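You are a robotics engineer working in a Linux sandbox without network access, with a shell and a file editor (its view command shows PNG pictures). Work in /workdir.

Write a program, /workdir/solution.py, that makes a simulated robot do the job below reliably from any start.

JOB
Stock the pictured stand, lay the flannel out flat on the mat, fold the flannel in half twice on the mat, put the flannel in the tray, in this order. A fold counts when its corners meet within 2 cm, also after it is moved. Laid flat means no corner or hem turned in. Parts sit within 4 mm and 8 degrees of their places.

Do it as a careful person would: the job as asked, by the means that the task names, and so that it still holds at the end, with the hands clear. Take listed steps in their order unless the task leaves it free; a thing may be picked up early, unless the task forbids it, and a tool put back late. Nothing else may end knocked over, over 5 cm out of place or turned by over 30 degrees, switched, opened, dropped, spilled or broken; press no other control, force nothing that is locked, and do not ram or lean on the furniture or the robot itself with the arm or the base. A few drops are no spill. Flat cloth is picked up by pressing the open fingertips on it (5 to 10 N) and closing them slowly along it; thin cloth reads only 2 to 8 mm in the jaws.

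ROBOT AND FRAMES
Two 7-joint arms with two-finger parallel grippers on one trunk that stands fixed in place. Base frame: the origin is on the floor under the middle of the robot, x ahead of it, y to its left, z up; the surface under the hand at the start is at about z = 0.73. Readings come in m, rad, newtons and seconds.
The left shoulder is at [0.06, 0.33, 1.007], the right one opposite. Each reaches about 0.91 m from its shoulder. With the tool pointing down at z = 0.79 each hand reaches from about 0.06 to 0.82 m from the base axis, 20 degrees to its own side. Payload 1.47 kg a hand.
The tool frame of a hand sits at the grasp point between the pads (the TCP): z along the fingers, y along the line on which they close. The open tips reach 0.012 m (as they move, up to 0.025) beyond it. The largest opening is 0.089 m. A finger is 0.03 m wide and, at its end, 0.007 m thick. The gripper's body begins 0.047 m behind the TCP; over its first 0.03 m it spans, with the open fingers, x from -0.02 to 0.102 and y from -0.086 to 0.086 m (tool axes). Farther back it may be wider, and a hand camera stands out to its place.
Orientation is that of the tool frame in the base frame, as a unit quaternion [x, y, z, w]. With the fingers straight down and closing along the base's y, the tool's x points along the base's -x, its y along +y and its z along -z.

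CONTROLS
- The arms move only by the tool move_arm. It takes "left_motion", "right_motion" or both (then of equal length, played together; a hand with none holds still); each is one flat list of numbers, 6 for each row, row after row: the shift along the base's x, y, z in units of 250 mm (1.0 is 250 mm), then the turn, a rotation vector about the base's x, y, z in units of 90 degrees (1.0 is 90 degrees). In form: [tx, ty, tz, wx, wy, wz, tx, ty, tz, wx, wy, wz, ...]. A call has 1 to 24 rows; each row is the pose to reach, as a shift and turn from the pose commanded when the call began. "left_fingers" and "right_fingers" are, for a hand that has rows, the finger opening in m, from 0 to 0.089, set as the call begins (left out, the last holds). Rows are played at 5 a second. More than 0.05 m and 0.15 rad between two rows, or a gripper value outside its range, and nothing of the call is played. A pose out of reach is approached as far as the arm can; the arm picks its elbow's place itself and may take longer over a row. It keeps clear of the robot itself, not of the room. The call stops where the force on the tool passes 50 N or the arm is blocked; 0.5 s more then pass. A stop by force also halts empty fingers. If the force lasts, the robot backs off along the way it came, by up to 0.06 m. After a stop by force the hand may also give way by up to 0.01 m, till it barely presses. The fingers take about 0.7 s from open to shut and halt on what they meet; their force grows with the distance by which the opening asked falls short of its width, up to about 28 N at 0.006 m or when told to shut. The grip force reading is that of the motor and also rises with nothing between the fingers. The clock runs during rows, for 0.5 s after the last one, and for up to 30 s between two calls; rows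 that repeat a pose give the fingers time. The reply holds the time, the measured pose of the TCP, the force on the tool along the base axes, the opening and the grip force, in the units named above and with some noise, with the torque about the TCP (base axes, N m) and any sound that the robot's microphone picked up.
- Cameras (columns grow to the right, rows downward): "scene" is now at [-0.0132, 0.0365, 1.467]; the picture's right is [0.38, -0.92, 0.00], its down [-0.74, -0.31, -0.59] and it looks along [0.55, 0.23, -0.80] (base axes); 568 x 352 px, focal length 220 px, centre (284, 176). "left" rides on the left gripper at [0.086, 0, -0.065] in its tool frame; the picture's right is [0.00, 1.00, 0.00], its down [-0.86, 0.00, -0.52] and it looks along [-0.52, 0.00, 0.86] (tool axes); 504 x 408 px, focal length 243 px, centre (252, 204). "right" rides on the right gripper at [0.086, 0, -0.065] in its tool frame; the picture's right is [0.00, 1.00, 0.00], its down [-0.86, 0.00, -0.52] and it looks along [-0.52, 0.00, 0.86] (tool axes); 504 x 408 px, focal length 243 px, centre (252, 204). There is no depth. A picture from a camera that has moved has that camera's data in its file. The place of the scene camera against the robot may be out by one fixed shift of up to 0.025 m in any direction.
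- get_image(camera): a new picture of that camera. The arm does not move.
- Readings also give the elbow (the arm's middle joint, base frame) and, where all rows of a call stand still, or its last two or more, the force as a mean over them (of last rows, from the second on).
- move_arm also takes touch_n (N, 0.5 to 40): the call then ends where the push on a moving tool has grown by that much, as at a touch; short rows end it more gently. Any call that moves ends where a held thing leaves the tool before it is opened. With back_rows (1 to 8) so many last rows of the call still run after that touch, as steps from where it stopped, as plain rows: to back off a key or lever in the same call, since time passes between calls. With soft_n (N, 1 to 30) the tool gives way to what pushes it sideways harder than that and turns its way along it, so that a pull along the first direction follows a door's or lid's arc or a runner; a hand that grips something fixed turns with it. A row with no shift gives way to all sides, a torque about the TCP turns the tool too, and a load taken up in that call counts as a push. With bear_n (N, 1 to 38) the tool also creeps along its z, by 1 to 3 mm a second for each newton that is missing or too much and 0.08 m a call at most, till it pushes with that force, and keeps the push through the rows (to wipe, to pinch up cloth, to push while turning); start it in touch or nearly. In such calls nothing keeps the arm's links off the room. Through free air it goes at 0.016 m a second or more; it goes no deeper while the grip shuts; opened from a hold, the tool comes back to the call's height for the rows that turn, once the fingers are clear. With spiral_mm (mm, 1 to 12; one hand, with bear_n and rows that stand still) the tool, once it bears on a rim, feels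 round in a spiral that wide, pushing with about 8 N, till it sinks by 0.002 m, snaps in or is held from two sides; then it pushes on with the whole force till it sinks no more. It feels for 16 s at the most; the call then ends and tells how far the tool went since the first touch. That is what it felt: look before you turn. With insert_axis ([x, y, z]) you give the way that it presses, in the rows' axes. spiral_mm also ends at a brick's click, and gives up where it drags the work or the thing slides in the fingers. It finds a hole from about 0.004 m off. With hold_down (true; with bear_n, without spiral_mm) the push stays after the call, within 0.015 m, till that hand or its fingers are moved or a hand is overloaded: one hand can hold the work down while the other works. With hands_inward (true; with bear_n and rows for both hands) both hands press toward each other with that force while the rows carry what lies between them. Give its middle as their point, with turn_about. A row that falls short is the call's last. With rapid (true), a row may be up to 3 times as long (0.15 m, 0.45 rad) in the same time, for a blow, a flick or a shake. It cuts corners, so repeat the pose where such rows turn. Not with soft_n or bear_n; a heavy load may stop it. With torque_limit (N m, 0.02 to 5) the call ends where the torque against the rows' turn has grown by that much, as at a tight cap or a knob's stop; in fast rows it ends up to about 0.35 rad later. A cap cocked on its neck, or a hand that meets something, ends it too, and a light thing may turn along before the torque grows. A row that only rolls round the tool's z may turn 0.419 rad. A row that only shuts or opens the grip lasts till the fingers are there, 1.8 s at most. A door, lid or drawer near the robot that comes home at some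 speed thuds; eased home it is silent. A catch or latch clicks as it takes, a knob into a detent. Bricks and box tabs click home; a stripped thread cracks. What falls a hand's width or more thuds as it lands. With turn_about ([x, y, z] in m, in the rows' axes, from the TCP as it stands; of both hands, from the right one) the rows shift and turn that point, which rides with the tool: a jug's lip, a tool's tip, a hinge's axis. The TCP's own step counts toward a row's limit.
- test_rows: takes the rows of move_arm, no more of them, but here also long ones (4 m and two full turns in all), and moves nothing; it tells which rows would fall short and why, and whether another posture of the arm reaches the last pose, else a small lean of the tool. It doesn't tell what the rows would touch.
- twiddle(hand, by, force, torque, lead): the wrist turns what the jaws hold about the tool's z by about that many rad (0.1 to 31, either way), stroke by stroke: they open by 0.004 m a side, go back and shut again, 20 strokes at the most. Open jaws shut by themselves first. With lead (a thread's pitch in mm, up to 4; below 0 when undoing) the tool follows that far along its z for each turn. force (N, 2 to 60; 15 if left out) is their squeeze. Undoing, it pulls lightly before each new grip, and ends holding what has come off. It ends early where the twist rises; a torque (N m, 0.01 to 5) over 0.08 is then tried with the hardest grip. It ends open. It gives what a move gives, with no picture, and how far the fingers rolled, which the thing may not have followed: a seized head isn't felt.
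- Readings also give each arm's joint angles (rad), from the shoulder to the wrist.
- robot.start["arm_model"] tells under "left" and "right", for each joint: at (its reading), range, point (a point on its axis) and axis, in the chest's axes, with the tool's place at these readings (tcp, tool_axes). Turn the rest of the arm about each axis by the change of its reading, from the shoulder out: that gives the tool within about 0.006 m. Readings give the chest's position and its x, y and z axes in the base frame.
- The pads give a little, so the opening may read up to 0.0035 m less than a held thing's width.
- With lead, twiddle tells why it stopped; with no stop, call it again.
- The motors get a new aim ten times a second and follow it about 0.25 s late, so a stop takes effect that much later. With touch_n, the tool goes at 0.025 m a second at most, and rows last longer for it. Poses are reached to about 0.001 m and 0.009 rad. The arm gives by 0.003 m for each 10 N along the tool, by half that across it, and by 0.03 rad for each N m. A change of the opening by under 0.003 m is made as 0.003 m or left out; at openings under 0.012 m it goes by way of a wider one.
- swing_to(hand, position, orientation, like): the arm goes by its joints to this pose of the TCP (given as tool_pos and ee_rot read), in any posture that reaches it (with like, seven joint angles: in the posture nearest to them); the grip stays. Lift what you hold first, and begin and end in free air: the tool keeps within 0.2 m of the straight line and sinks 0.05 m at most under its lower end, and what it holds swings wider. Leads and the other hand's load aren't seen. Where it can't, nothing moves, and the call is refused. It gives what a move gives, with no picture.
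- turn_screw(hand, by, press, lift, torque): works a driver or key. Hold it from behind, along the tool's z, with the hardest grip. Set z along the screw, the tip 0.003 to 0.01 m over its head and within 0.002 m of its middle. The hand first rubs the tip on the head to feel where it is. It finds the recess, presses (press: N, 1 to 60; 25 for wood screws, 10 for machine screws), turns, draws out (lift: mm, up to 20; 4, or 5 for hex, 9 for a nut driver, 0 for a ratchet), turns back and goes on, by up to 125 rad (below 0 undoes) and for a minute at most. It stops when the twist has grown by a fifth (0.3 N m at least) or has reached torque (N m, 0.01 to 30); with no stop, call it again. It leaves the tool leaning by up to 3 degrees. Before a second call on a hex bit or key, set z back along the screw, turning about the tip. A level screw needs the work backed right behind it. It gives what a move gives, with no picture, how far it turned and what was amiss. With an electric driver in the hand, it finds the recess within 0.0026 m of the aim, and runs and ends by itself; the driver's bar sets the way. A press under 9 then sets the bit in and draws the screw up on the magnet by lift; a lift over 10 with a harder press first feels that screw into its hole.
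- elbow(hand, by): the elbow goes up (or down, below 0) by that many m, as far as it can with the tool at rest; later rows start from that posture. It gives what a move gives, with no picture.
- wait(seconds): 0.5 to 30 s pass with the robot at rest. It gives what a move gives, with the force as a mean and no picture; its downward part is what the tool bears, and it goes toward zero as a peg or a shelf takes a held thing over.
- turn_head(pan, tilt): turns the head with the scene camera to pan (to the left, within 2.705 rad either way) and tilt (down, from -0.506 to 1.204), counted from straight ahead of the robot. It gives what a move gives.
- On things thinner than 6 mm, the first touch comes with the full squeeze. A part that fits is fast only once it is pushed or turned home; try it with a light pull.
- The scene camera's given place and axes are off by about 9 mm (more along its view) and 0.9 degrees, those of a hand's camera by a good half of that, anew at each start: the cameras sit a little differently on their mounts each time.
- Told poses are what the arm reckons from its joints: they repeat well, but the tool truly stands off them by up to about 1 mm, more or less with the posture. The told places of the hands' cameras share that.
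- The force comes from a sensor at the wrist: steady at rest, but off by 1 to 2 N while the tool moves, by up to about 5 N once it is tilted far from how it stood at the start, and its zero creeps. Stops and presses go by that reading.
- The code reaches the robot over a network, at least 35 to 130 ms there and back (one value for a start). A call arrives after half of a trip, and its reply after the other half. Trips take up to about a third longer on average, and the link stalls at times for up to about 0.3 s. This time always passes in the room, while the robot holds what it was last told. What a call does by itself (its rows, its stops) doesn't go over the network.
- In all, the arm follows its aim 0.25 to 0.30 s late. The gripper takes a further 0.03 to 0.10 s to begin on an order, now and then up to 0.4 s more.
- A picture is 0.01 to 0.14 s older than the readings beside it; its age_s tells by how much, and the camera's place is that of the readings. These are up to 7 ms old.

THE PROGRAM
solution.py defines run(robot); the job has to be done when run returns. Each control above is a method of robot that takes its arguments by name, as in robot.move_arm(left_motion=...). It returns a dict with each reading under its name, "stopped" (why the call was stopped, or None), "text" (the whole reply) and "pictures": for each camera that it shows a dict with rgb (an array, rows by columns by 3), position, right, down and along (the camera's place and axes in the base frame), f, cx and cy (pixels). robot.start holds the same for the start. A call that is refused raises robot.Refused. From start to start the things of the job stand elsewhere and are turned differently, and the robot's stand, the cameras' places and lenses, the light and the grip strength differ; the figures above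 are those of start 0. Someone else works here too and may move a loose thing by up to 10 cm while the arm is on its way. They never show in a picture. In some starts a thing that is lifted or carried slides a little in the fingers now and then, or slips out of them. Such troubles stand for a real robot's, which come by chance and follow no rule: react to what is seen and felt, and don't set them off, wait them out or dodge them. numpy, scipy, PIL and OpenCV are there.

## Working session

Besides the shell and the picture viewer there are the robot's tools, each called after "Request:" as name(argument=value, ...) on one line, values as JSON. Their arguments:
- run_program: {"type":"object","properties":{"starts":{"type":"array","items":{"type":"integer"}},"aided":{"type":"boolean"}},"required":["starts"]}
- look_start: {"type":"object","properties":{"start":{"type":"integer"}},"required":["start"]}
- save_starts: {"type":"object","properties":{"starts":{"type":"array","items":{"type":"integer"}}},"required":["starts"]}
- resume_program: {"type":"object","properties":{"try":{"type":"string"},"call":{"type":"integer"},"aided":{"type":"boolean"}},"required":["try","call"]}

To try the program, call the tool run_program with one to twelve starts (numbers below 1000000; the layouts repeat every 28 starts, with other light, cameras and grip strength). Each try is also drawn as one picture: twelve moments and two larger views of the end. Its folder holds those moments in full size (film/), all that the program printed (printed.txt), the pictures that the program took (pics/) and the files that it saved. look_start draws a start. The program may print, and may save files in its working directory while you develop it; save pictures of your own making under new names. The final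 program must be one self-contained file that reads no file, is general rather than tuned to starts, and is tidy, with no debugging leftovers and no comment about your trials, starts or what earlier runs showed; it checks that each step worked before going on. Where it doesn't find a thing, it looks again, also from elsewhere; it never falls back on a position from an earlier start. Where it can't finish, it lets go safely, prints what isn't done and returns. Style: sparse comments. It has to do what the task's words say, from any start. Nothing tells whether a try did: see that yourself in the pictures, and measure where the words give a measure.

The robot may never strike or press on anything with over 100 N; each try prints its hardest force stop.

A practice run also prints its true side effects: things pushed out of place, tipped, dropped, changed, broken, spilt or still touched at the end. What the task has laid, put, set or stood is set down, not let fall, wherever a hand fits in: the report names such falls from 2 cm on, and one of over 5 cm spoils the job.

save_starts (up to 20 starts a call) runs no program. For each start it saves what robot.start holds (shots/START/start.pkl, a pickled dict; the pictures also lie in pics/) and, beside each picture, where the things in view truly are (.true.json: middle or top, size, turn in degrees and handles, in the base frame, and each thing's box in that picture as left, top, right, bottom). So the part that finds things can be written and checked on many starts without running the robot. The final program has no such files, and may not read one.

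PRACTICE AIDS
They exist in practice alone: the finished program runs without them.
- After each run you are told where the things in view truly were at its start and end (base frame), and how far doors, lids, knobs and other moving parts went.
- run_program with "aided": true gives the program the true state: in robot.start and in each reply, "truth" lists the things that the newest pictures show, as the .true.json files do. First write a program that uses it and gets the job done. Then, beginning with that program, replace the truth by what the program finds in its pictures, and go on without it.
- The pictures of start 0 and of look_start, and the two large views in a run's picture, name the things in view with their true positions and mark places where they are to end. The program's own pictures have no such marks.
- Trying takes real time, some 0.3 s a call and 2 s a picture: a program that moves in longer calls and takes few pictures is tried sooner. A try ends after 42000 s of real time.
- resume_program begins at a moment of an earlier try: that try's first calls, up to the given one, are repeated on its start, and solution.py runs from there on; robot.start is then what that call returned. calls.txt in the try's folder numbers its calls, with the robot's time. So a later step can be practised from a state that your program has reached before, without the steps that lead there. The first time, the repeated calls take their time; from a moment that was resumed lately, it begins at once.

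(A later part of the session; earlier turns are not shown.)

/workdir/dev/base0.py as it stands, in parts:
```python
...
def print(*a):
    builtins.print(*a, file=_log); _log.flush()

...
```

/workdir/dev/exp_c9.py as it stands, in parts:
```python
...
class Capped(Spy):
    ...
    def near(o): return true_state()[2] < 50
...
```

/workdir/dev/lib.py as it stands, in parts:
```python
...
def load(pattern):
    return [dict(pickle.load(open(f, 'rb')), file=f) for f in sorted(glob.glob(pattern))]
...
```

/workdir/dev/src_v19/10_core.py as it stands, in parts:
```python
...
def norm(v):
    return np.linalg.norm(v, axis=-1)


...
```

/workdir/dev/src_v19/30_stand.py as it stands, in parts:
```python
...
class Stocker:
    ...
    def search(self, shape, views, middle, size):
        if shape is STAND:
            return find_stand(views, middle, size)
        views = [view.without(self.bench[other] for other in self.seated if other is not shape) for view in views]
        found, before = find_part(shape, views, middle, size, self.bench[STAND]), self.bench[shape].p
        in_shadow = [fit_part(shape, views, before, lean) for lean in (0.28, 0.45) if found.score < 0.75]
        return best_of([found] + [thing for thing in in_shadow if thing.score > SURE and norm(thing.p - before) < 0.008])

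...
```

```bash
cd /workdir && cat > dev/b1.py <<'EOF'
import glob,re,numpy as np,pickle
rows=[]
for d in sorted(glob.glob('/workdir/runs/0[678]*_start*')):
    run=d.split('/')[-1]
    if run[:3] not in('062','072','081','083','084','086'): continue
    try: L=open(d+'/printed.txt').read().split('\n')
    except: continue
    cur=None; order=None; zf=None
    for l in L:
        if l.startswith('flat'):
            m=re.search(r' (\d{4}) o\d',l); order=m and m.group(1); m=re.search(r' z(\S+)',l); zf=m and eval(m.group(1)); m=re.search(r'u(\S+)/s(\S+)/b',l); us=m and (float(m.group(1)),float(m.group(2)))
        elif l.startswith('fold1'):
            m=re.search(r'(\d+),(\d+) f\S+ P(\d+),(\d+) far(\S+) near(\S+) z(\S+)',l)
            if m and order: cur=dict(run=run,par='Gb'[int(order[0])%2],zf=zf,us=us,size=(int(m.group(1)),int(m.group(2))),far=eval(m.group(5)),near=eval(m.group(6)),z1=eval(m.group(7))); rows.append(cur)
        elif l.startswith(('fold2','stow')) and cur is not None:
            m=re.search(r' A(\d+) x(\S+) y(\S+) z(\S+)',l); k=l.split()[0]
            if k=='fold2': cur.setdefault('g',re.findall(r' g(\d\S*)',l))
            if m and 'hang' in l and k not in cur: cur[k]=np.array([eval(m.group(i)) for i in (2,3,4)]).T; cur[k+'l']=l
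pickle.dump(rows,open('/workdir/dev/b1.pkl','wb'))
def A(c): return max(np.linalg.norm(a-b) for a in c for b in c)
for par in 'Gb':
    R=[r for r in rows if r['par']==par]
    print(par,len(R),'far',np.median([r['far'] for r in R],0),'near',np.median([r['near'] for r in R],0))
    for k in('fold2','stow'):
        C=np.array([r[k] for r in R if k in r]); print(' ',k,len(C),'x',np.median(C[...,0],0),C[...,0].std(0).round(),'y',np.median(C[...,1],0),C[...,1].std(0).round(),'z',np.median(C[...,2],0))
    for r in R:
        print('   ',r['run'][:3],r['run'][-3:],r['us'],'zf',r['zf'],r['size'],r['far'],r['near'],r.get('g'),*['| A%.0f x%s y%s'%(A(r[k]),r[k][:,0],r[k][:,1]) for k in('fold2','stow') if k in r])
EOF
python3 dev/b1.py | cut -c1-230
```

```text
G 37 far [ 1. -3.] near [ 4. -3.]
  fold2 25 x [ -1.   0.  -2. -15.] [5. 0. 4. 6.] y [-3.  0. -1. -5.] [5. 0. 4. 6.] z [7. 5. 2. 1.]
  stow 21 x [-10.   0.  -1.  -5.] [6. 0. 2. 4.] y [-10.   0.  -7.  -5.] [5. 0. 7. 7.] z [13. 11.  8.  5.]
    072 507 (1.2, 0.0) zf (5, 10, 10, 4) (172, 341) (1, -4) (2, -3) ['4.5', '4.8'] | A14 x[ -1   0  -5 -13] y[-2  0 -1 -1] | A20 x[-15   0  -5  -9] y[-12   0 -12  -9]
    072 511 (3.6, 2.8) zf (1, 1, 5, 8) (173, 343) (7, -4) (9, -7) ['3.2']
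    072 515 (2.3, 2.3) zf (6, 22, 8, 1) (171, 342) (1, -7) (1, -8) ['3.9', '4.7'] | A19 x[ -4   0  -4 -18] y[-5  0 -2 -6] | A25 x[-18   0  -3  -5] y[-16   0 -19 -17]
    072 518 (1.4, 2.8) zf (3, 8, 13, 1) (171, 344) (4, 0) (4, -10) ['4.1', '4.8'] | A25 x[ -1   0  -3 -24] y[ 1  0  5 -5] | A18 x[-15   0  -3  -4] y[-9  0  2  0]
    072 523 (0.4, 0.3) zf (1, 13, 8, 9) (170, 345) (4, 2) (10, -7) ['3.6', '3.6'] | A42 x[-18   0  -5 -35] y[-14   0  -3 -22]
    072 531 (2.6, 8.4) zf (1, 1, 1, 1) (172, 344) (-2, -9) (2, -1) ['3.6', '4.4'] | A18 x[ -4   0  -4 -16] y[-4  0  0 -6] | A25 x[-19   0  -3 -14] y[-16   0  -5 -10]
    081 570 (8.9, 3.3) zf (1, 1, 1, 10) (172, 347) (7, -17) (6, -10) ['6.1', '5.1'] | A20 x[  1   0  -2 -12] y[-12   0  -8 -12] | A27 x[-8  0  4  2] y[-23   0 -13 -11]
    081 577 (7.9, 8.0) zf (1, 1, 1, 10) (182, 354) (-15, -5) (-14, 33) None
    081 581 (2.1, 2.3) zf (1, 9, 12, 1) (171, 337) (1, -2) (0, 2) ['3.6', '4.3'] | A20 x[ -4   0  -5 -19] y[-2  0 -4 -4] | A18 x[-10   0  -1  -4] y[ -7   0 -18 -12]
    081 583 (4.4, 2.1) zf (1, 17, 1, 8) (172, 346) (14, -2) (16, -8) None
    081 583 (4.5, 1.7) zf (8, 9, 12, 1) (171, 342) (2, 0) (5, -4) ['3.6', '4.8'] | A19 x[  0   0   1 -13] y[ 2  0  3 -1] | A16 x[-7  0  2 -3] y[-7  0  0  2]
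    083 589 (-0.2, 3.5) zf (1, 12, 10, 7) (174, 341) (1, -2) (5, 6) ['4.5']
    083 589 (2.6, 0.2) zf (5, 11, 11, 1) (174, 342) (0, -2) (5, 2) ['4.0', '5.6'] | A15 x[  0   0  -2 -13] y[-1  0 -2 -5] | A11 x[-3  0 -2 -7] y[ -2   0 -10  -8]
    083 592 (-2.1, 0.5) zf (9, 1, 7, 9) (172, 342) (-2, -2) (1, 1) ['3.6', '4.4'] | A19 x[ -4   0  -1 -14] y[-3  0 -1 -4] | A15 x[-4  0 -2 -5] y[-2  0 -8 -5]
    083 593 (3.8, 6.1) zf (1, 1, 13, 9) (170, 340) (-5, -16) (5, 5) ['3.9', '3.1']
    083 597 (5.9, 0.1) zf (1, 14, 7, 1) (172, 342) (0, 3) (13, 7) ['3.5', '6.1'] | A22 x[ -5   0   0 -20] y[-2  0  3  6]
    083 599 (10.1, 0.9) zf (5, 10, 9, 1) (172, 346) (4, -8) (27, -4) ['3.2', '4.0']
    083 601 (-0.5, 4.4) zf (1, 1, 11, 6) (172, 345) (5, -3) (5, -4) ['3.9', '4.8'] | A16 x[  1   0  -1 -14] y[-4  0  0 -3] | A16 x[-8  0  0 -8] y[-14   0  -6  -4]
    083 601 (11.6, 3.2) zf (3, 12, 1, 1) (172, 349) (5, -4) (3, -6) ['3.6', '3.9']
    083 603 (-0.4, 1.2) zf (1, 16, 12, 3) (170, 342) (5, -2) (3, -5) ['4.0', '5.2'] | A16 x[  2   0  -2 -13] y[-2  0 -2 -6] | A10 x[-8  0 -1 -7] y[-6  0 -8 -5]
    084 616 (0.6, 6.3) zf (1, 1, 12, 3) (171, 344) (-1, -6) (2, -7) ['3.5', '4.3']
    084 616 (0.6, 7.3) zf (1, 1, 11, 4) (171, 341) (0, -7) (-2, -3) ['3.9', '4.3'] | A18 x[ -2   0  -6 -16] y[-4  0  0 -6] | A11 x[-10   0  -4  -6] y[-5  0 -4 -5]
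    084 618 (-1.0, 1.6) zf (1, 12, 1, 1) (170, 344) (5, -14) (3, -7) ['3.2', '5.3'] | A16 x[  0   0  -3 -15] y[-9  0  4 -4]
    084 637 (1.8, 0.3) zf (7, 9, 11, 1) (171, 341) (1, 0) (8, -2) ['3.7', '4.4']
    084 637 (2.3, 0.1) zf (4, 12, 12, 1) (171, 342) (-1, -2) (4, -1) None
    086 645 (7.0, -7.5) zf (1, 5, 10, 1) (170, 343) (2, -11) (4, -2) ['3.6', '4.7'] | A13 x[  3   0  -1 -10] y[-4  0 -1 -4] | A8 x[-4  0 -1 -2] y[-7  0 -4 -1]
    086 647 (7.3, -6.3) zf (8, 1, 1, 1) (171, 345) (0, -7) (2, -5) ['3.6', '4.3'] | A23 x[-14   0  -7 -22] y[-10   0  -1  -8] | A28 x[-20   0  -7 -14] y[-13   0 -10 -12]
    086 648 (6.8, 1.4) zf (1, 1, 16, 4) (170, 343) (5, -9) (1, -7) ['3.8', '4.9'] | A20 x[ -3   0   1 -16] y[ -7   0  -4 -11] | A23 x[-16   0  -1 -12] y[-17   0 -12 -17]
    086 649 (0.5, -0.5) zf (1, 1, 10, 1) (172, 340) (0, -3) (-2, -1) ['4.3', '5.3'] | A13 x[ -1   0  -1 -11] y[-4  0  0 -4] | A19 x[-15   0  -1  -3] y[-10   0  -2   0]
    086 651 (1.3, -2.1) zf (1, 5, 11, 1) (172, 342) (1, -2) (1, -5) ['4.0', '5.3'] | A17 x[ -2   0  -6 -16] y[-2  0  2 -7] | A16 x[-11   0  -3  -7] y[-10   0  -3  -7]
    086 654 (5.0, -9.4) zf (1, 12, 7, 1) (170, 348) (3, -16) (4, 3) ['2.8']
    086 654 (2.3, 1.2) zf (1, 13, 3, 1) (172, 340) (2, -2) (5, -2) ['3.6', '4.8'] | A14 x[  2   0   1 -11] y[ 0  0  1 -3] | A20 x[-14   0   0  -4] y[-14   0  -6  -3]
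    086 655 (-2.0, -3.4) zf (1, 4, 12, 5) (173, 343) (4, -1) (5, -8) ['3.6', '4.7'] | A24 x[ -4   0  -5 -22] y[-3  0  0 -9] | A12 x[-6  0  1  0] y[-5  0  2  4]
    086 657 (9.4, -8.3) zf (4, 1, 1, 10) (173, 343) (-3, -10) (7, 6) ['3.5', '4.1']
    086 657 (4.5, -6.4) zf (1, 1, 1, 6) (171, 344) (3, 0) (10, 5) ['4.1', '5.2'] | A19 x[ -1   0  -2 -18] y[ 1  0  1 -6]
    086 659 (-1.0, 0.4) zf (1, 14, 12, 3) (173, 340) (1, -1) (2, -2) ['3.9', '5.5'] | A16 x[ -1   0  -4 -15] y[-2  0 -2 -5] | A13 x[-9  0 -3 -7] y[-10   0  -7  -4]
    086 670 (6.0, -8.3) zf (1, 13, 11, 7) (172, 340) (17, -17) (3, -2) ['4.1', '4.3'] | A23 x[12  0 14  3] y[-19   0 -16 -21] | A27 x[ 7  0  1 -3] y[-19   0 -27 -25]
b 42 far [-8.  0.] near [-5. -8.]
  fold2 22 x [-10.5   0.   -5.  -15. ] [5. 0. 3. 6.] y [ 0.  0.  5. -5.] [4. 0. 4. 4.] z [8. 4. 1. 1.]
  stow 17 x [-19.   0.  -3.  -7.] [10.  0.  2.  9.] y [-4.  0.  3. -1.] [6. 0. 3. 5.] z [13.  9.  6.  5.]
    072 504 (3.0, 6.3) zf (1, 6, 17, 1) (170, 341) (-11, 1) (-6, -3) ['3.9', '4.4'] | A20 x[-19   0  -1 -20] y[0 0 7 0] | A22 x[-22   0  -2 -16] y[-4  0  2 -5]
    072 506 (1.9, 4.8) zf (1, 13, 16, 1) (171, 341) (-9, 1) (-5, -10) ['3.6', '4.7'] | A11 x[ -8   0  -3 -10] y[ 1  0  7 -2] | A20 x[-19   0  -4  -7] y[-6  0  4  3]
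    072 513 (4.4, 7.5) zf (2, 10, 15, 1) (169, 346) (-9, -2) (-7, -10) ['3.6', '4.4'] | A17 x[-12   0  -5 -16] y[-1  0  5 -6] | A17 x[-12   0  -3 -14] y[-3  0  6 -7]
    072 519 (6.9, 7.7) zf (1, 8, 1, 1) (170, 340) (-9, 6) (-4, -10) ['3.6', '4.3'] | A17 x[-12   0  -2 -16] y[ 5  0  7 -2] | A47 x[-46   0  -3  -8] y[11  0  4 -1]
    072 526 (0.5, 3.2) zf (8, 10, 1, 1) (171, 342) (-6, -1) (-5, -2) ['3.6', '3.9'] | A20 x[-13   0  -2 -14] y[-8  0  4 -5] | A26 x[-21   0  -4 -15] y[ -9   0  -3 -13]
    072 529 (4.5, 6.9) zf (3, 1, 19, 1) (171, 344) (-3, -2) (-4, -13) ['3.7', '4.3'] | A29 x[-17   0   1 -22] y[-3  0 12 -5]
    081 560 (2.7, 6.9) zf (1, 10, 13, 1) (170, 338) (-7, 1) (-6, -9) ['3.6', '4.3'] | A16 x[ -9   0  -5 -15] y[ 0  0  5 -5] | A9 x[-8  0 -4 -7] y[3 0 4 1]
    081 563 (2.5, 2.6) zf (1, 9, 7, 1) (172, 341) (-8, 6) (-4, -4) ['3.7', '4.4'] | A18 x[ -8   0  -2 -14] y[ 7  0  5 -8] | A15 x[-5  0  0 -6] y[12  0  3 -1]
    081 566 (4.6, 6.1) zf (9, 11, 10, 1) (170, 347) (-7, -1) (-6, -9) ['4.1', '4.9'] | A17 x[-4  0 -1 -5] y[ 1  0  2 -6] | A47 x[-19   0  -2  24] y[-6  0 -2  9]
    081 567 (8.2, 3.1) zf (7, 12, 2, 4) (171, 346) (-11, -1) (-11, -4) ['3.5', '4.9'] | A22 x[-19   0 -10 -21] y[-1  0  3 -6]
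    081 567 (7.8, 0.7) zf (11, 1, 12, 6) (172, 342) (-11, 0) (-3, -3) None
    081 577 (0.7, 4.1) zf (1, 5, 11, 1) (170, 343) (-9, -5) (-8, -10) ['3.5', '3.8']
    081 578 (4.3, 3.0) zf (2, 11, 1, 1) (171, 346) (-5, 0) (-5, -6) ['4.0', '4.4'] | A15 x[ -4   0  -6 -14] y[ 0  0  2 -5] | A14 x[-11   0  -2  -5] y[-5  0 -4 -7]
    081 580 (7.5, 1.2) zf (4, 1, 1, 1) (172, 344) (-3, -4) (-7, -2) ['4.1', '4.9'] | A25 x[ -3   0 -14 -21] y[  0   0  -7 -11] | A13 x[-7  0 -2 -4] y[-5  0 -2 -2]
    081 583 (2.7, 6.1) zf (5, 10, 5, 1) (171, 343) (-12, 2) (-8, -8) ['3.6', '4.1']
    081 584 (5.6, 6.9) zf (7, 10, 1, 1) (170, 343) (-8, 0) (-5, -6) ['3.6', '4.8'] | A19 x[-12   0  -5 -15] y[-2  0  6 -2] | A21 x[-15   0  -2  -7] y[-6  0  4  0]
    081 586 (7.6, 8.6) zf (1, 6, 11, 6) (171, 342) (-5, 7) (-4, -10) ['2.3']
    081 586 (3.6, 5.8) zf (2, 8, 11, 3) (170, 344) (-2, 1) (-3, -8) ['3.6', '4.9'] | A18 x[ -7   0  -8 -17] y[ 1  0  1 -6] | A13 x[-12   0  -2  -7] y[3 0 3 2]
    083 590 (0.3, 0.7) zf (6, 11, 10, 1) (170, 343) (-12, 0) (-9, -1) ['3.5', '4.4'] | A16 x[-12   0  -6 -15] y[-2  0  5 -5] | A22 x[-19   0  -5 -12] y[-3  0  3 -3]
    083 590 (-0.4, 0.5) zf (1, 8, 11, 1) (171, 343) (-5, -2) (-6, -13) ['2.4']
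    083 590 (4.2, 1.7) zf (1, 9, 15, 1) (171, 342) (-5, -2) (-5, -8) ['3.5', '4.4'] | A21 x[-12   0  -5 -20] y[-4  0  5 -7]
    083 592 (11.9, 1.9) zf (2, 1, 6, 1) (172, 343) (-6, -7) (-7, -8) None
    083 592 (5.4, 1.9) zf (1, 11, 16, 1) (170, 344) (-2, 1) (2, -2) ['2.1']
    083 592 (2.2, 3.7) zf (2, 14, 16, 1) (170, 345) (-5, -3) (-2, -2) ['2.1']
    083 593 (1.9, 8.3) zf (1, 9, 11, 1) (170, 342) (-8, 1) (-4, -8) ['3.9', '4.3'] | A14 x[ -7   0  -2 -12] y[ 1  0  2 -5] | A32 x[-23   0  -6   8] y[ 4  0 -1  0]
    083 597 (5.9, 1.9) zf (13, 1, 1, 6) (170, 344) (-15, 6) (0, -8) ['4.5']
    083 603 (6.4, 8.7) zf (1, 12, 2, 1) (170, 341) (-1, -3) (0, -10) None
    083 607 (12.9, 1.3) zf (10, 14, 7, 1) (169, 349) (-27, -2) (-17, -1) None
    083 610 (4.8, 5.8) zf (1, 8, 11, 1) (173, 341) (-7, 0) (-3, -10) ['4.1']
    083 613 (-2.5, 1.1) zf (3, 4, 12, 1) (171, 344) (-4, 0) (-5, -4) ['4.0', '5.2'] | A13 x[ -1   0  -3 -10] y[ 1  0 11  1]
    083 615 (8.2, 2.0) zf (11, 3, 1, 9) (170, 344) (-10, -9) (-8, -10) ['3.7', '4.4'] | A46 x[-17   0  -3 -37] y[ -9   0  12 -19]
    084 618 (-0.6, 3.7) zf (1, 10, 12, 1) (173, 341) (-8, -2) (-6, -8) ['3.9', '4.8']
    084 620 (9.2, 6.7) zf (2, 4, 1, 1) (172, 342) (-4, 0) (-3, -10) ['4.0', '3.2']
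    084 621 (1.3, 5.1) zf (1, 10, 11, 2) (171, 339) (-8, 0) (-7, -8) ['3.5', '4.7'] | A12 x[ -6   0  -5 -11] y[ 1  0  5 -4] | A23 x[-22   0  -6  -7] y[-4  0 -3 -3]
    084 624 (0.4, 1.8) zf (8, 12, 11, 1) (171, 343) (-11, 2) (-9, -6) ['3.8', '4.6']
    084 633 (1.8, 4.1) zf (7, 11, 9, 4) (171, 343) (-10, 1) (-7, 2) ['3.7', '4.1']
    084 633 (2.6, 3.9) zf (5, 11, 12, 2) (170, 342) (-7, 0) (-9, 0) ['3.7', '4.4'] | A20 x[-13   0  -5 -19] y[-7  0  7 -7] | A21 x[-19   0  -6 -16] y[ -7   0   2 -10]
    084 634 (2.4, 2.2) zf (32, 10, 9, 1) (172, 348) (-10, -6) (-7, 1) None
    084 640 (12.3, 5.1) zf (6, 10, 1, 6) (171, 344) (-10, -2) (-1, -12) ['3.7', '2.3']
    084 640 (3.6, 1.5) zf (6, 10, 1, 1) (170, 342) (-7, 3) (-3, -10) ['3.7', '2.8']
    084 642 (5.1, 4.2) zf (1, 3, 11, 8) (173, 343) (-9, -2) (-6, -10) ['4.0', '4.8'] | A13 x[-7  0 -7 -9] y[ 0  0  4 -5] | A31 x[-31   0  -2  -3] y[1 0 7 2]
    086 663 (16.8, 2.5) zf (1, 3, 10, 1) (170, 349) (-1, -1) (-3, -15) None
```

```bash
cd /workdir; cat > dev/b2.py <<'EOF'
import pickle,numpy as np,itertools
R=[r for r in pickle.load(open('/workdir/dev/b1.pkl','rb')) if r['par']=='G' and 'fold2' in r]
def A(c): return max(np.linalg.norm(a-b) for a in c for b in c)
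def moved(c,d1,d2,e):
    c=c.astype(float).copy(); c[[0,3],1]+=d1; c[[2,3],0]+=d2; c[0,0]+=e; c[3,0]-=e; c[0,1]-=e*0; return c
soft=lambda a:1/(1+np.exp((a-20)/1.5))
for d1,d2,e in itertools.product((0,3,6),(-3,0,3,6),(0,3)):
    m=np.array([A(moved(r['fold2'],d1,d2,e)) for r in R]); t=np.array([A(moved(r['stow'],d1,d2,e)) if 'stow' in r else np.nan for r in R]); ok=~np.isnan(t)
    print(d1,d2,e,'mat %.2f tray %.2f both %.2f'%(soft(m).mean(),soft(t[ok]).mean(),(soft(m)*soft(t))[ok].mean()),'med %.1f %.1f'%(np.median(m),np.median(t[ok])))
EOF
python3 dev/b2.py
```

```text
0 -3 0 mat 0.42 tray 0.63 both 0.35 med 20.6 17.7
0 -3 3 mat 0.07 tray 0.66 both 0.06 med 24.5 16.6
0 0 0 mat 0.64 tray 0.63 both 0.48 med 18.6 17.7
0 0 3 mat 0.25 tray 0.69 both 0.23 med 22.4 16.0
0 3 0 mat 0.75 tray 0.60 both 0.51 med 16.4 18.1
0 3 3 mat 0.51 tray 0.69 both 0.44 med 19.5 16.3
0 6 0 mat 0.77 tray 0.54 both 0.48 med 14.4 19.6
0 6 3 mat 0.67 tray 0.65 both 0.52 med 17.0 17.7
3 -3 0 mat 0.47 tray 0.69 both 0.40 med 20.1 16.4
3 -3 3 mat 0.08 tray 0.70 both 0.06 med 24.4 16.4
3 0 0 mat 0.68 tray 0.68 both 0.53 med 18.5 16.4
3 0 3 mat 0.27 tray 0.74 both 0.25 med 21.6 15.6
3 3 0 mat 0.78 tray 0.66 both 0.57 med 15.6 17.3
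3 3 3 mat 0.53 tray 0.75 both 0.48 med 19.1 15.6
3 6 0 mat 0.79 tray 0.57 both 0.52 med 14.3 19.0
3 6 3 mat 0.70 tray 0.72 both 0.58 med 17.3 16.8
6 -3 0 mat 0.49 tray 0.73 both 0.43 med 19.4 16.2
6 -3 3 mat 0.09 tray 0.74 both 0.07 med 24.4 15.8
6 0 0 mat 0.69 tray 0.71 both 0.56 med 17.5 16.3
6 0 3 mat 0.27 tray 0.79 both 0.26 med 21.5 15.4
6 3 0 mat 0.79 tray 0.67 both 0.59 med 15.6 17.3
6 3 3 mat 0.53 tray 0.79 both 0.51 med 19.2 15.3
6 6 0 mat 0.80 tray 0.56 both 0.52 med 14.8 19.3
6 6 3 mat 0.70 tray 0.73 both 0.59 med 17.8 16.3
```

```bash
cd /workdir && for a in "647 533 591" "648 362 404" "657 413 456"; do set -- $a; echo "=== $1"; awk -v a="t=$2" -v b="t=$3" '/^STEP/{if($NF==b)exit; if($NF==a){p=1;next}} p' runs/086_start$1/log.txt | cut -c1-260; awk -v a=$2 -v b=$3 '{for(i=1;i<=NF;i++) if($i ~ /^t=/){t=substr($i,3)+0}} t>a && t<b-8' runs/086_start$1/trace.txt | grep -v "close<\|bear<\|press<" | cut -c1-330; done
```

```text
=== 647
spot [-0.0328  0.0095] Spot(middle=array([0.4177, 0.2048]), way=array([-1.,  0.]), run_up=np.float64(0.04175530136132597)) False
choose -0.16 [('right', array([0.2595, 0.0347]), np.float64(-3.27), np.True_, 'c0[-4, 2, 1]'), ('left', array([0.5837, 0.0396]), np.float64(-6.1), np.True_, 'c3[-1, -2, 1]')]
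rise left [-0.0004 -0.0003  0.0448] [0.403, 0.038, -0.091, 2.29, -0.948, 0.866, -1.169]
near right [-2.0329  0.5126] c0[-2, 2, 1]
  aloft right -0.4
  shut [0.0029]
pinch True ['right'] [0.0029]
rise left [-0.0003  0.0002 -0.0001] [-0.546, -0.37, -0.016, 2.459, -0.005, 1.051, 0.789]
outline 1.010 uneven 9.2 [0.3442 0.3384] open 1.0 top 0.742  own 256,33,1 251,363,2 585,370,8 581,36,1 fill 0.973 True
flat 9.2 -6.2 [3. 8. 5. 1.]
slant -13.4
curl 7.4 c3[-1, -1, 1]
curl 8.2 c2[-2, -2, 8]
358 rise<travel<park move_arm t=535.0 {} | l [0.5403, 0.2942, 0.9103] F[0.1, -0.2, 0.1] g0.0888/0.0 J[0.4, 0.0, -0.1, 2.3, -0.9, 0.9, -1.2] 
359 swing<travel<park swing_to t=538.0 {'hand': 'left', 'position': [0.4, 0.52, 0.9299999999999999], 'orientation': [0.7833269096274834, 0.6216099682706644, 0.0, 0.0], 'like': [-0.5095922648089258, 0.0, 0.0, 1.8, 0.0, 1.3, 0.8320003887808674]} | l [0.3995, 0.5202, 0.9299] F[-0.2, -0.3, 0.3] g0.0888/0.1 J[-0.5, -0.2, 0.0, 2.4, 0.
360 swing<travel<park move_arm t=539.0 {} | l [0.4, 0.5201, 0.9302] F[-0.3, -0.3, 0.28] g0.0888/0.0 J[-0.5, -0.2, 0.0, 2.4, 0.0, 1.0, 0.8] 
361 can_play<travel<park test_rows  ['every row is in reach']
362 travel<park<take_hem move_arm t=540.7 {} | l [0.3607, 0.5194, 0.9496] F[-0.81, -0.11, 0.13] g0.0888/0.2 J[-0.5, -0.4, -0.0, 2.5, -0.0, 1.1, 0.8] 
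363 can_play<travel<hover test_rows  ['every row is in reach']
364 travel<hover<take_tip move_arm t=544.9 {'right_fingers': 0.044} | r [0.2731, 0.0448, 0.8149] F[0.38, 0.16, -0.21] g0.0437/0.0 J[1.1, 0.1, -0.0, 2.4, 0.0, 0.6, 1.2] 
365 take_tip<take_hem<spread get_image right 
374 can_play<travel<hover test_rows  ['left hand would fall short: row 18, 19, 20, 21, 22, 23, 24 (row 18: the arm would meet the other arm; short by 0.005 m and 0.89 rad; another posture of the arm reaches the last pose)']
375 can_play<<genexpr><rise test_rows  ['every row is in reach']
376 rise<travel<hover move_arm t=561.8 {} | l [0.3604, 0.5196, 0.9495] F[-0.17, 0.01, 0.05] g0.0888/0.1 J[-0.5, -0.4, -0.0, 2.5, -0.0, 1.1, 0.8] 
377 let_go<run move_arm t=562.6 {'left_fingers': 0.03} | l [0.36, 0.5198, 0.9802] F[-0.3, -0.5, 0.4] g0.0295/0.1 J[-0.6, -0.4, 0.0, 2.4, 0.0, 1.1, 0.8] 
378 can_play<travel<park test_rows  ['every row is in reach']
379 travel<park<let_go move_arm t=564.3 {} | l [0.3592, 0.5198, 0.9502] F[-0.06, 0.07, -0.04] g0.0295/0.0 J[-0.6, -0.4, 0.0, 2.5, 0.0, 1.1, 0.8] 
380 carry<let_go<run move_arm t=565.2 {} | r [0.2735, 0.0615, 0.7675] F[0.1, -0.3, 0.5] g0.0029/3.8 J[1.2, 0.3, -0.1, 2.3, 0.0, 0.5, 1.2] 
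381 release<let_go<run move_arm t=566.7 {'right_fingers': 0.028} | r [0.2735, 0.0616, 0.7676] F[0.11, -0.31, 0.39] g0.0281/0.0 J[1.2, 0.3, -0.1, 2.3, 0.0, 0.5, 1.2] 
382 carry<release<let_go move_arm t=568.6 {} | r [0.2692, 0.0319, 0.7633] F[0.2, -0.5, 0.4] g0.0281/0.1 J[1.2, 0.2, -0.1, 2.4, 0.0, 0.5, 1.1] 
383 carry<release<let_go move_arm t=570.5 {} | r [0.2684, 0.02, 0.8179] F[0.2, -0.2, 0.2] g0.0281/0.0 J[1.1, 0.1, -0.1, 2.5, 0.0, 0.6, 1.2] 
384 can_play<travel<park test_rows  ['every row is in reach']
385 travel<park<run move_arm t=574.5 {} | r [0.3301, -0.17, 0.9492] F[0.2, -0.41, 0.47] g0.0281/0.1 J[1.1, -0.6, -0.5, 2.6, -0.3, 1.1, -0.7] 
386 can_play<travel<view_of test_rows  ['every row is in reach']
387 travel<view_of<run move_arm t=578.4 {'left_fingers': 0.089} | l [0.4218, 0.1825, 1.0711] F[-0.22, -0.55, 0.46] g0.0883/0.2 J[-0.4, -0.3, 0.7, 2.0, 0.1, 1.5, 1.9] 
388 view_of<run get_image left 
389 can_play<travel<view_of test_rows  ['every row is in reach']
390 travel<view_of<is_flat move_arm t=581.5 {'left_fingers': 0.089} | l [0.531, 0.116, 0.8655] F[0.05, -0.13, -0.01] g0.0883/0.0 J[-0.3, 0.2, 0.7, 2.4, 1.3, 0.3, 1.3] 
391 view_of<is_flat<run get_image left 
392 can_play<travel<view_of test_rows  ['every row is in reach']
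=== 648
spot [-0.0281  0.0048] Spot(middle=array([0.4726, 0.2493]), way=array([-1.,  0.]), run_up=np.float64(0.07447992352394668)) False
choose 1.69 [('right', array([0.3284, 0.0697]), np.float64(-3.13), np.True_, 'c0[-1, -2, 1]'), ('left', array([0.6579, 0.1086]), np.float64(-6.15), np.True_, 'c1[-4, 3, 9]')]
near right [ 0.4112 -1.651 ] c0[-2, 0, 1]
  aloft right -0.1
  shut [0.0028]
pinch True ['right'] [0.0028]
rise left [0.0002 0.     0.0001] [-0.325, -0.384, -0.223, 2.461, -0.093, 1.051, 0.853]
outline 0.991 uneven 15.1 [0.3369 0.3371] open 0.99 top 0.742  own 328,65,1 653,112,9 611,442,1 310,380,1 fill 0.980 True
flat 15.1 -2.5 [12.  4.  4.  2.]
slant -2.5
259 travel<park<take_hem move_arm t=365.8 {} | l [0.3597, 0.5203, 0.9501] F[0.31, 0.53, 0.17] g0.0889/0.0 J[-0.3, -0.4, -0.2, 2.5, -0.1, 1.1, 0.9] 
260 can_play<travel<hover test_rows  ['every row is in reach']
261 travel<hover<take_tip move_arm t=369.9 {'right_fingers': 0.044} | r [0.3398, 0.0813, 0.815] F[0.26, -0.21, -0.68] g0.0441/0.0 J[0.5, 0.3, 0.5, 2.1, -0.3, 0.7, 1.1] 
262 take_tip<take_hem<spread get_image right 
271 can_play<travel<hover test_rows  ['left hand would fall short: row 18, 19, 20, 21, 22, 23, 24 (row 18: the arm would meet the other arm; short by 0.004 m and 0.716 rad; another posture of the arm reaches the last pose)']
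272 can_play<<genexpr><rise test_rows  ['every row is in reach']
273 rise<travel<hover move_arm t=387.7 {} | l [0.3599, 0.5203, 0.9502] F[0.22, 0.39, 0.44] g0.0889/0.0 J[-0.3, -0.4, -0.2, 2.5, -0.1, 1.1, 0.9] 
274 let_go<run move_arm t=389.2 {'left_fingers': 0.03} | l [0.3602, 0.5205, 0.9802] F[0.2, 0.3, 0.2] g0.0297/0.0 J[-0.3, -0.4, -0.2, 2.4, -0.1, 1.2, 0.9] 
275 can_play<travel<park test_rows  ['every row is in reach']
276 travel<park<let_go move_arm t=390.9 {} | l [0.3596, 0.5201, 0.9502] F[0.83, 0.5, 0.0] g0.0297/0.0 J[-0.3, -0.4, -0.2, 2.5, -0.1, 1.1, 0.9] 
277 carry<let_go<run move_arm t=391.9 {} | r [0.3404, 0.0964, 0.783] F[-0.1, -0.5, -0.5] g0.0028/6.9 J[0.5, 0.5, 0.5, 2.1, -0.3, 0.7, 1.2] 
278 release<let_go<run move_arm t=393.1 {'right_fingers': 0.028} | r [0.3404, 0.0964, 0.783] F[-0.14, -0.56, -0.34] g0.028/0.1 J[0.5, 0.5, 0.5, 2.1, -0.3, 0.7, 1.2] 
279 carry<release<let_go move_arm t=394.8 {} | r [0.3404, 0.0851, 0.8334] F[-0.2, -0.6, -0.5] g0.0276/0.0 J[0.5, 0.3, 0.5, 2.1, -0.2, 0.8, 1.1] 
280 can_play<travel<park test_rows  ['every row is in reach']
=== 657
spot [-0.0281 -0.0191] Spot(middle=array([0.4208, 0.1758]), way=array([-1.,  0.]), run_up=np.float64(0.05066177550735303)) False
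choose 0.32 [('right', array([0.2441, 0.0153]), np.float64(-3.15), np.True_, 'c0[2, 2, 1]'), ('left', array([0.5756, 0.0233]), np.float64(-6.16), np.True_, 'c1[-1, 3, 5]')]
near right [ 1.2328 -0.7358] c0[1, 2, 1]
  aloft right -0.4
  shut [0.0029]
pinch True ['right'] [0.0029]
rise left [-0.0001 -0.0002  0.0002] [0.424, -0.602, -0.869, 2.438, -0.494, 1.164, 1.208]
outline 0.984 uneven 15.5 [0.3368 0.341 ] open 0.97 top 0.746  own 247,14,1 575,26,5 577,354,1 274,336,1 fill 0.961 True
flat 15.5 -12.8 [7. 6. 6. 2.]
slant -13.6
271 travel<view_of<run move_arm t=413.2 {'left_fingers': 0.089} | l [0.4209, 0.1537, 1.0711] F[0.07, 0.54, 0.51] g0.0884/0.1 J[0.7, -0.2, -0.1, 1.9, -0.2, 1.5, 2.1] 
272 view_of<run get_image left 
273 can_play<travel<park test_rows  ['every row is in reach']
274 travel<park<take_hem move_arm t=417.1 {} | l [0.3597, 0.5203, 0.9493] F[0.2, 0.65, 0.25] g0.0884/0.2 J[0.4, -0.6, -0.9, 2.4, -0.5, 1.2, 1.2] 
275 can_play<travel<hover test_rows  ['every row is in reach']
276 travel<hover<take_tip move_arm t=421.7 {'right_fingers': 0.044} | r [0.256, 0.0273, 0.8151] F[0.41, 0.41, -0.9] g0.0435/0.0 J[0.3, 0.1, 0.8, 2.5, -0.1, 0.6, 1.1] 
277 take_tip<take_hem<spread get_image right 
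286 can_play<travel<hover test_rows  ['left hand would fall short: row 18, 19, 20, 21, 22, 23, 24 (row 18: the arm would meet the other arm; short by 0.004 m and 0.803 rad; another posture of the arm reaches the last pose)']
287 can_play<<genexpr><rise test_rows  ['every row is in reach']
288 rise<travel<hover move_arm t=439.0 {} | l [0.3596, 0.5201, 0.9495] F[-0.03, 0.08, 0.49] g0.0884/0.0 J[0.4, -0.6, -0.9, 2.4, -0.5, 1.2, 1.2] 
289 let_go<run move_arm t=440.5 {'left_fingers': 0.03} | l [0.3602, 0.5203, 0.9799] F[0.1, 0.3, 0.1] g0.0304/0.0 J[0.4, -0.6, -0.8, 2.4, -0.5, 1.3, 1.2] 
290 can_play<travel<park test_rows  ['every row is in reach']
291 travel<park<let_go move_arm t=442.2 {} | l [0.3602, 0.5203, 0.9503] F[0.19, 0.53, 0.12] g0.0304/0.0 J[0.4, -0.6, -0.9, 2.4, -0.5, 1.2, 1.2] 
292 carry<let_go<run move_arm t=443.3 {} | r [0.2585, 0.043, 0.7671] F[0.0, 0.1, -0.3] g0.0029/10.3 J[0.4, 0.3, 0.7, 2.4, -0.4, 0.5, 1.4] 
293 release<let_go<run move_arm t=444.5 {'right_fingers': 0.028} | r [0.2584, 0.0429, 0.7671] F[-0.1, -0.03, -0.35] g0.0275/0.0 J[0.4, 0.3, 0.7, 2.4, -0.4, 0.5, 1.4] 
294 carry<release<let_go move_arm t=446.6 {} | r [0.2579, 0.0129, 0.7635] F[0.0, 0.3, -0.5] g0.0275/0.0 J[0.3, 0.2, 0.7, 2.5, -0.3, 0.5, 1.3] 
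```

```bash
cd /workdir && sed -n 1,289p src/10_core.py
```

```text
"""Stocks the polishing stand, then spreads the flannel, folds it twice and lays it in the tray."""
import contextlib
import copy
import itertools
from collections import namedtuple
from functools import cached_property, lru_cache

import cv2
import numpy as np
from scipy import ndimage
from scipy.optimize import least_squares
from scipy.spatial import cKDTree
from scipy.spatial.transform import Rotation as Rot

PI = np.pi
UP = np.array([0.0, 0.0, 1.0])
TABLE = 0.73
BOARD_TOP = TABLE + 0.01
TRAY_FLOOR = TABLE + 0.004
SIDE = 0.335
OPEN = 0.089
HANDS = ("left", "right")
SHOULDER = {"left": np.array([0.06, 0.33, 1.007]), "right": np.array([0.06, -0.33, 1.007])}
CAMERA_MOUNT = np.array([0.086, 0.0, -0.065])
CAMERA_AXES = np.array([[0, 1, 0], [-0.855, 0, -0.519], [-0.519, 0, 0.855]]).T
POINTING_DOWN = Rot.from_quat([0, 1, 0, 0])


class Trouble(Exception):
    """A step could not be done."""


def vec(*parts):
    return np.hstack(parts).astype(float)


def norm(v):
    return np.linalg.norm(v, axis=-1)


def unit(v):
    return np.asarray(v, float) / max(np.linalg.norm(v), 1e-9)


def heading(angle):
    return np.array([np.cos(angle), np.sin(angle)])


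def angle_of(v):
    return np.arctan2(v[1], v[0])


def left_of(v):
    return np.array([-v[1], v[0]])


def wrap(angle, about=0.0, period=2 * PI):
    return (angle - about + period / 2) % period - period / 2 + about


def turned(yaw):
    return Rot.from_rotvec(yaw * UP)


def rises(values, low, high):
    return np.clip((values - low) / (high - low), 0, 1)


def grid(*axes):
    return np.array(list(itertools.product(*axes)), float)


# ---------------------------------------------------------------- the hands

def tip_reach(gap):
    """How far the fingertips stand beyond the TCP; they swing on an arc."""
    return float(np.interp(gap, [0, 0.02, 0.035, 0.05, 0.07, OPEN], [0.0255, 0.0257, 0.025, 0.0235, 0.019, 0.012]))


def finger_points(gap, side, reach):
    return np.vstack([grid((-0.015, 0, 0.015), side * (gap / 2 + vec(0, 0.007 + 0.45 * back)), [reach - back])
                      for back in np.linspace(0, reach + 0.047, 7)])


@lru_cache(maxsize=None)
def hand_points(gap, shut_to):
    """Points all over a hand whose fingers close from one opening to another."""
    body = grid(np.linspace(-0.02, 0.02, 3), np.linspace(-0.086, 0.086, 9), (-0.047, -0.077))
    camera = grid(np.linspace(0.04, 0.102, 4), np.linspace(-0.03, 0.03, 4), (-0.047, -0.09))
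    wrist = np.array([vec((0.052 if z < 0.2 else 0.06) * heading(a), -z) for a in np.arange(12) * PI / 6 for z in np.arange(0.09, 0.42, 0.04)])
    return np.vstack([body, camera, wrist] + [finger_points(gap, side, tip_reach(shut_to)) for side in (-1, 1)])


class Pose:
    """A tool pose: place, yaw (not wrapped) and lean (the level way in which the fingers point, in rad)."""

    def __init__(self, p, yaw, lean=(0.0, 0.0)):
        self.p, self.yaw, self.lean = np.array(p, float), float(yaw), np.array(lean, float)

    @staticmethod
    def of(p, rot, near_yaw):
        z = rot.apply(UP)
        lean = unit(z[:2]) * np.arctan2(norm(z[:2]), -z[2])
        x = (Pose.tilt(lean).inv() * rot).apply([1, 0, 0])
        return Pose(p, wrap(angle_of(-x), near_yaw), lean)

    @staticmethod
    def tilt(lean):
        return Rot.from_rotvec([lean[1], -lean[0], 0.0])

    @staticmethod
    def by_point(place, yaw, lean=(0.0, 0.0), point=(0.0, 0.0, 0.0255)):
        """The pose that brings a point of the tool (the shut fingertips, if none is named) to a place."""
        pose = Pose(place, yaw, lean)
        return pose.moved(-pose.rot.apply(point))

    @cached_property
    def rot(self):
        return Pose.tilt(self.lean) * turned(self.yaw) * POINTING_DOWN

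    def point(self, local):
        return self.p + self.rot.apply(local)

    def moved(self, shift):
        return Pose(self.p + shift, self.yaw, self.lean)

    def at_height(self, z):
        return Pose(vec(self.p[:2], z), self.yaw, self.lean)

    def backed(self, distance):
        return Pose(self.point(-distance * UP), self.yaw, self.lean)

    def toward(self, other, share):
        return Pose(self.p + share * (other.p - self.p), self.yaw + share * (other.yaw - self.yaw),
                    self.lean + share * (other.lean - self.lean))


def azimuth(hand, p):
    return angle_of(np.asarray(p)[:2] - SHOULDER[hand][:2])


def wrist_slack(hand, pose):
    """How far the last joint is from its end stop, in rad; the stop is where the camera faces the shoulder."""
    turn = pose.yaw - azimuth(hand, pose.point([0, 0, -0.25]))
    return min(-0.09 - turn, turn + 6.19)


def reach_slack(hand, pose):
    """How much farther the arm could stretch, in m."""
    axis = pose.rot.apply(UP)
    flange = pose.p - 0.247 * axis - SHOULDER[hand]
    across = flange - axis * (flange @ axis)
    return 0.64 - norm(flange - 0.076 * unit(across))


def within_reach(hand, pose):
    return wrist_slack(hand, pose) > 0.3 and reach_slack(hand, pose) > 0.005


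def other_hand(hand):
    return HANDS[hand == "left"]


def apart(first, second):
    """The room between the two hands at these poses."""
    a, b = (pose.point(hand_points(0.05, 0)) for pose in (first, second))
    return cKDTree(a).query(b)[0].min()


def viewpoint(target, height, yaw, slant=0.0):
    """The pose whose camera is height above the target and sees it clear of the fingers, slant off the plumb line."""
    ahead = heading(yaw)
    eye = vec(np.asarray(target)[:2] - ahead * height * np.tan(slant), TABLE + height)
    return Pose.by_point(eye, yaw, ahead * (slant - 0.3), CAMERA_MOUNT)


class Rig:
    """The robot, with the poses last commanded and the corrections of the hand cameras' mounts."""

    def __init__(self, robot):
        self.robot, self.now, self.sounds = robot, robot.start, ""
        self.aim = {hand: self.pose(hand) for hand in HANDS}
        self.mount = {hand: np.zeros(6) for hand in HANDS}

    def pose(self, hand):
        p, wrist = np.array(self.now[hand + "_tool_pos"]), self.now[hand + "_joint angles"][6]
        near_yaw = azimuth(hand, p) - PI + (wrist if hand == "left" else -wrist)
        return Pose.of(p, Rot.from_quat(self.now[hand + "_ee_rot"]), near_yaw)

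    def force(self, hand):
        return np.array(self.now.get(hand + "_mean force", self.now[hand + "_wrist_force"]))

    def gap(self, hand):
        return self.now[hand + "_finger_gap"]

    def bumped(self):
        return "leant on" in self.now["text"] or "was blocked" in self.now["text"]

    def rows(self, hand, poses):
        start = self.aim[hand]
        back = start.rot.inv()
        return [float(x) for q in poses for x in vec((q.p - start.p) / 0.25, (q.rot * back).as_rotvec() / (PI / 2))]

    def play(self, tracks, fingers=None, **options):
        """Plays a pose a row for each hand. Returns whether all rows ran to their end."""
        count = len(next(iter(tracks.values())))
        for first in range(0, count, 24):
            part = {hand: track[first:first + 24] for hand, track in tracks.items()}
            call = {hand + "_motion": self.rows(hand, poses) for hand, poses in part.items()}
            if fingers is not None and first == 0:
                call.update({hand + "_fingers": float(np.clip(fingers, 0, OPEN)) for hand in part})
            self.now = self.robot.move_arm(**call, **options)
            self.sounds += "".join(text for text in self.now["text"].splitlines() if text.startswith("heard"))
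            whole = not self.now["stopped"] and "out of reach" not in self.now["text"]
            for hand, poses in part.items():
                rested = len(poses) > 1 and poses[-1] is poses[-2] and norm(self.force(hand)) < 2.5
                self.aim[hand] = poses[-1] if whole and not options and not rested else self.pose(hand)
            if not whole:
                return False
        return True

    def tracks(self, routes, step, rest):
        """Cuts routes (waypoints for each hand, None to stay) into rows of at most step metres."""
        tracks = {hand: [self.aim[hand]] for hand in routes}
        for goals in zip(*routes.values()):
            legs = [(track[-1], goal or track[-1]) for track, goal in zip(tracks.values(), goals)]
            size = max(max(norm(b.p - a.p) / step, np.hypot(b.yaw - a.yaw, norm(b.lean - a.lean)) / 0.13) for a, b in legs)
            count = max(1, int(np.ceil(size)))
            for track, (a, b) in zip(tracks.values(), legs):
                track += [a.toward(b, (k + 1) / count) for k in range(count)]
        return {hand: track[1:] + track[-1:] * rest for hand, track in tracks.items()}

    def move(self, routes, step=0.04, fingers=None, rest=0, **options):
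        return self.play(self.tracks(routes, step, rest), fingers, **options)

    def go(self, hand, *route, **options):
        return self.move({hand: route}, **options)

    def stay(self, hands, rows=1, fingers=None, **options):
        hands = [hands] if isinstance(hands, str) else hands
        return self.play({hand: [self.aim[hand]] * rows for hand in hands}, fingers, **options)

    def settle(self, hand, pose, step=0.02):
        """Goes to a pose and works off what the arm misses it by."""
        for _ in range(3):
            if not self.go(hand, pose, step=step, rest=2):
                return False
            there = self.pose(hand)
            if norm(there.p - pose.p) < 0.0004 and (there.rot * pose.rot.inv()).magnitude() < 0.005:
                break
        return True

    def can_play(self, routes):
        """Asks the robot whether the arms could follow these routes."""
        tracks = self.tracks(routes, 0.2, 0)
        count = len(next(iter(tracks.values())))
        picks = np.unique(np.linspace(0, count - 1, min(count, 24)).round().astype(int))
        reply = self.robot.test_rows(**{hand + "_motion": self.rows(hand, [track[k] for k in picks])
                                        for hand, track in tracks.items()})
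        return "every row is in reach" in reply["text"]

    def swing(self, hand, pose):
        """Goes to a pose in free air by the joints, ending with the elbow up."""
        sign, bearing = (-1 if hand == "left" else 1), azimuth(hand, pose.p)
        like = [sign * bearing, 0.0, 0.0, 1.8, 0.0, 1.3, -sign * (pose.yaw - bearing + PI)]
        try:
            self.now = self.robot.swing_to(hand=hand, position=pose.p.tolist(), orientation=pose.rot.as_quat().tolist(),
                                           like=[float(angle) for angle in like])
        except self.robot.Refused:
            return False
        self.aim[hand] = pose
        return self.stay(hand, 2)

    def move_elbow(self, hand, by):
        with contextlib.suppress(self.robot.Refused):
            self.now = self.robot.elbow(hand=hand, by=by)
        dbg("elbow", hand, self.now[hand + "_elbow"], self.now[hand + "_joint angles"])

    def raise_elbow(self, hand):
        """Gets an elbow that has sunk toward the other arm out of its way."""
        aside = left_of(heading(azimuth(hand, self.aim[hand].p))) @ (self.now[hand + "_elbow"] - SHOULDER[hand])[:2]
        if aside * np.sign(SHOULDER[hand][1]) < -0.05:
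            self.move_elbow(hand, 0.1)

    def look(self, hand):
        picture = self.robot.get_image(camera=hand)["pictures"][hand]
        return View(picture, self.mount[hand], self.gap(hand))
```

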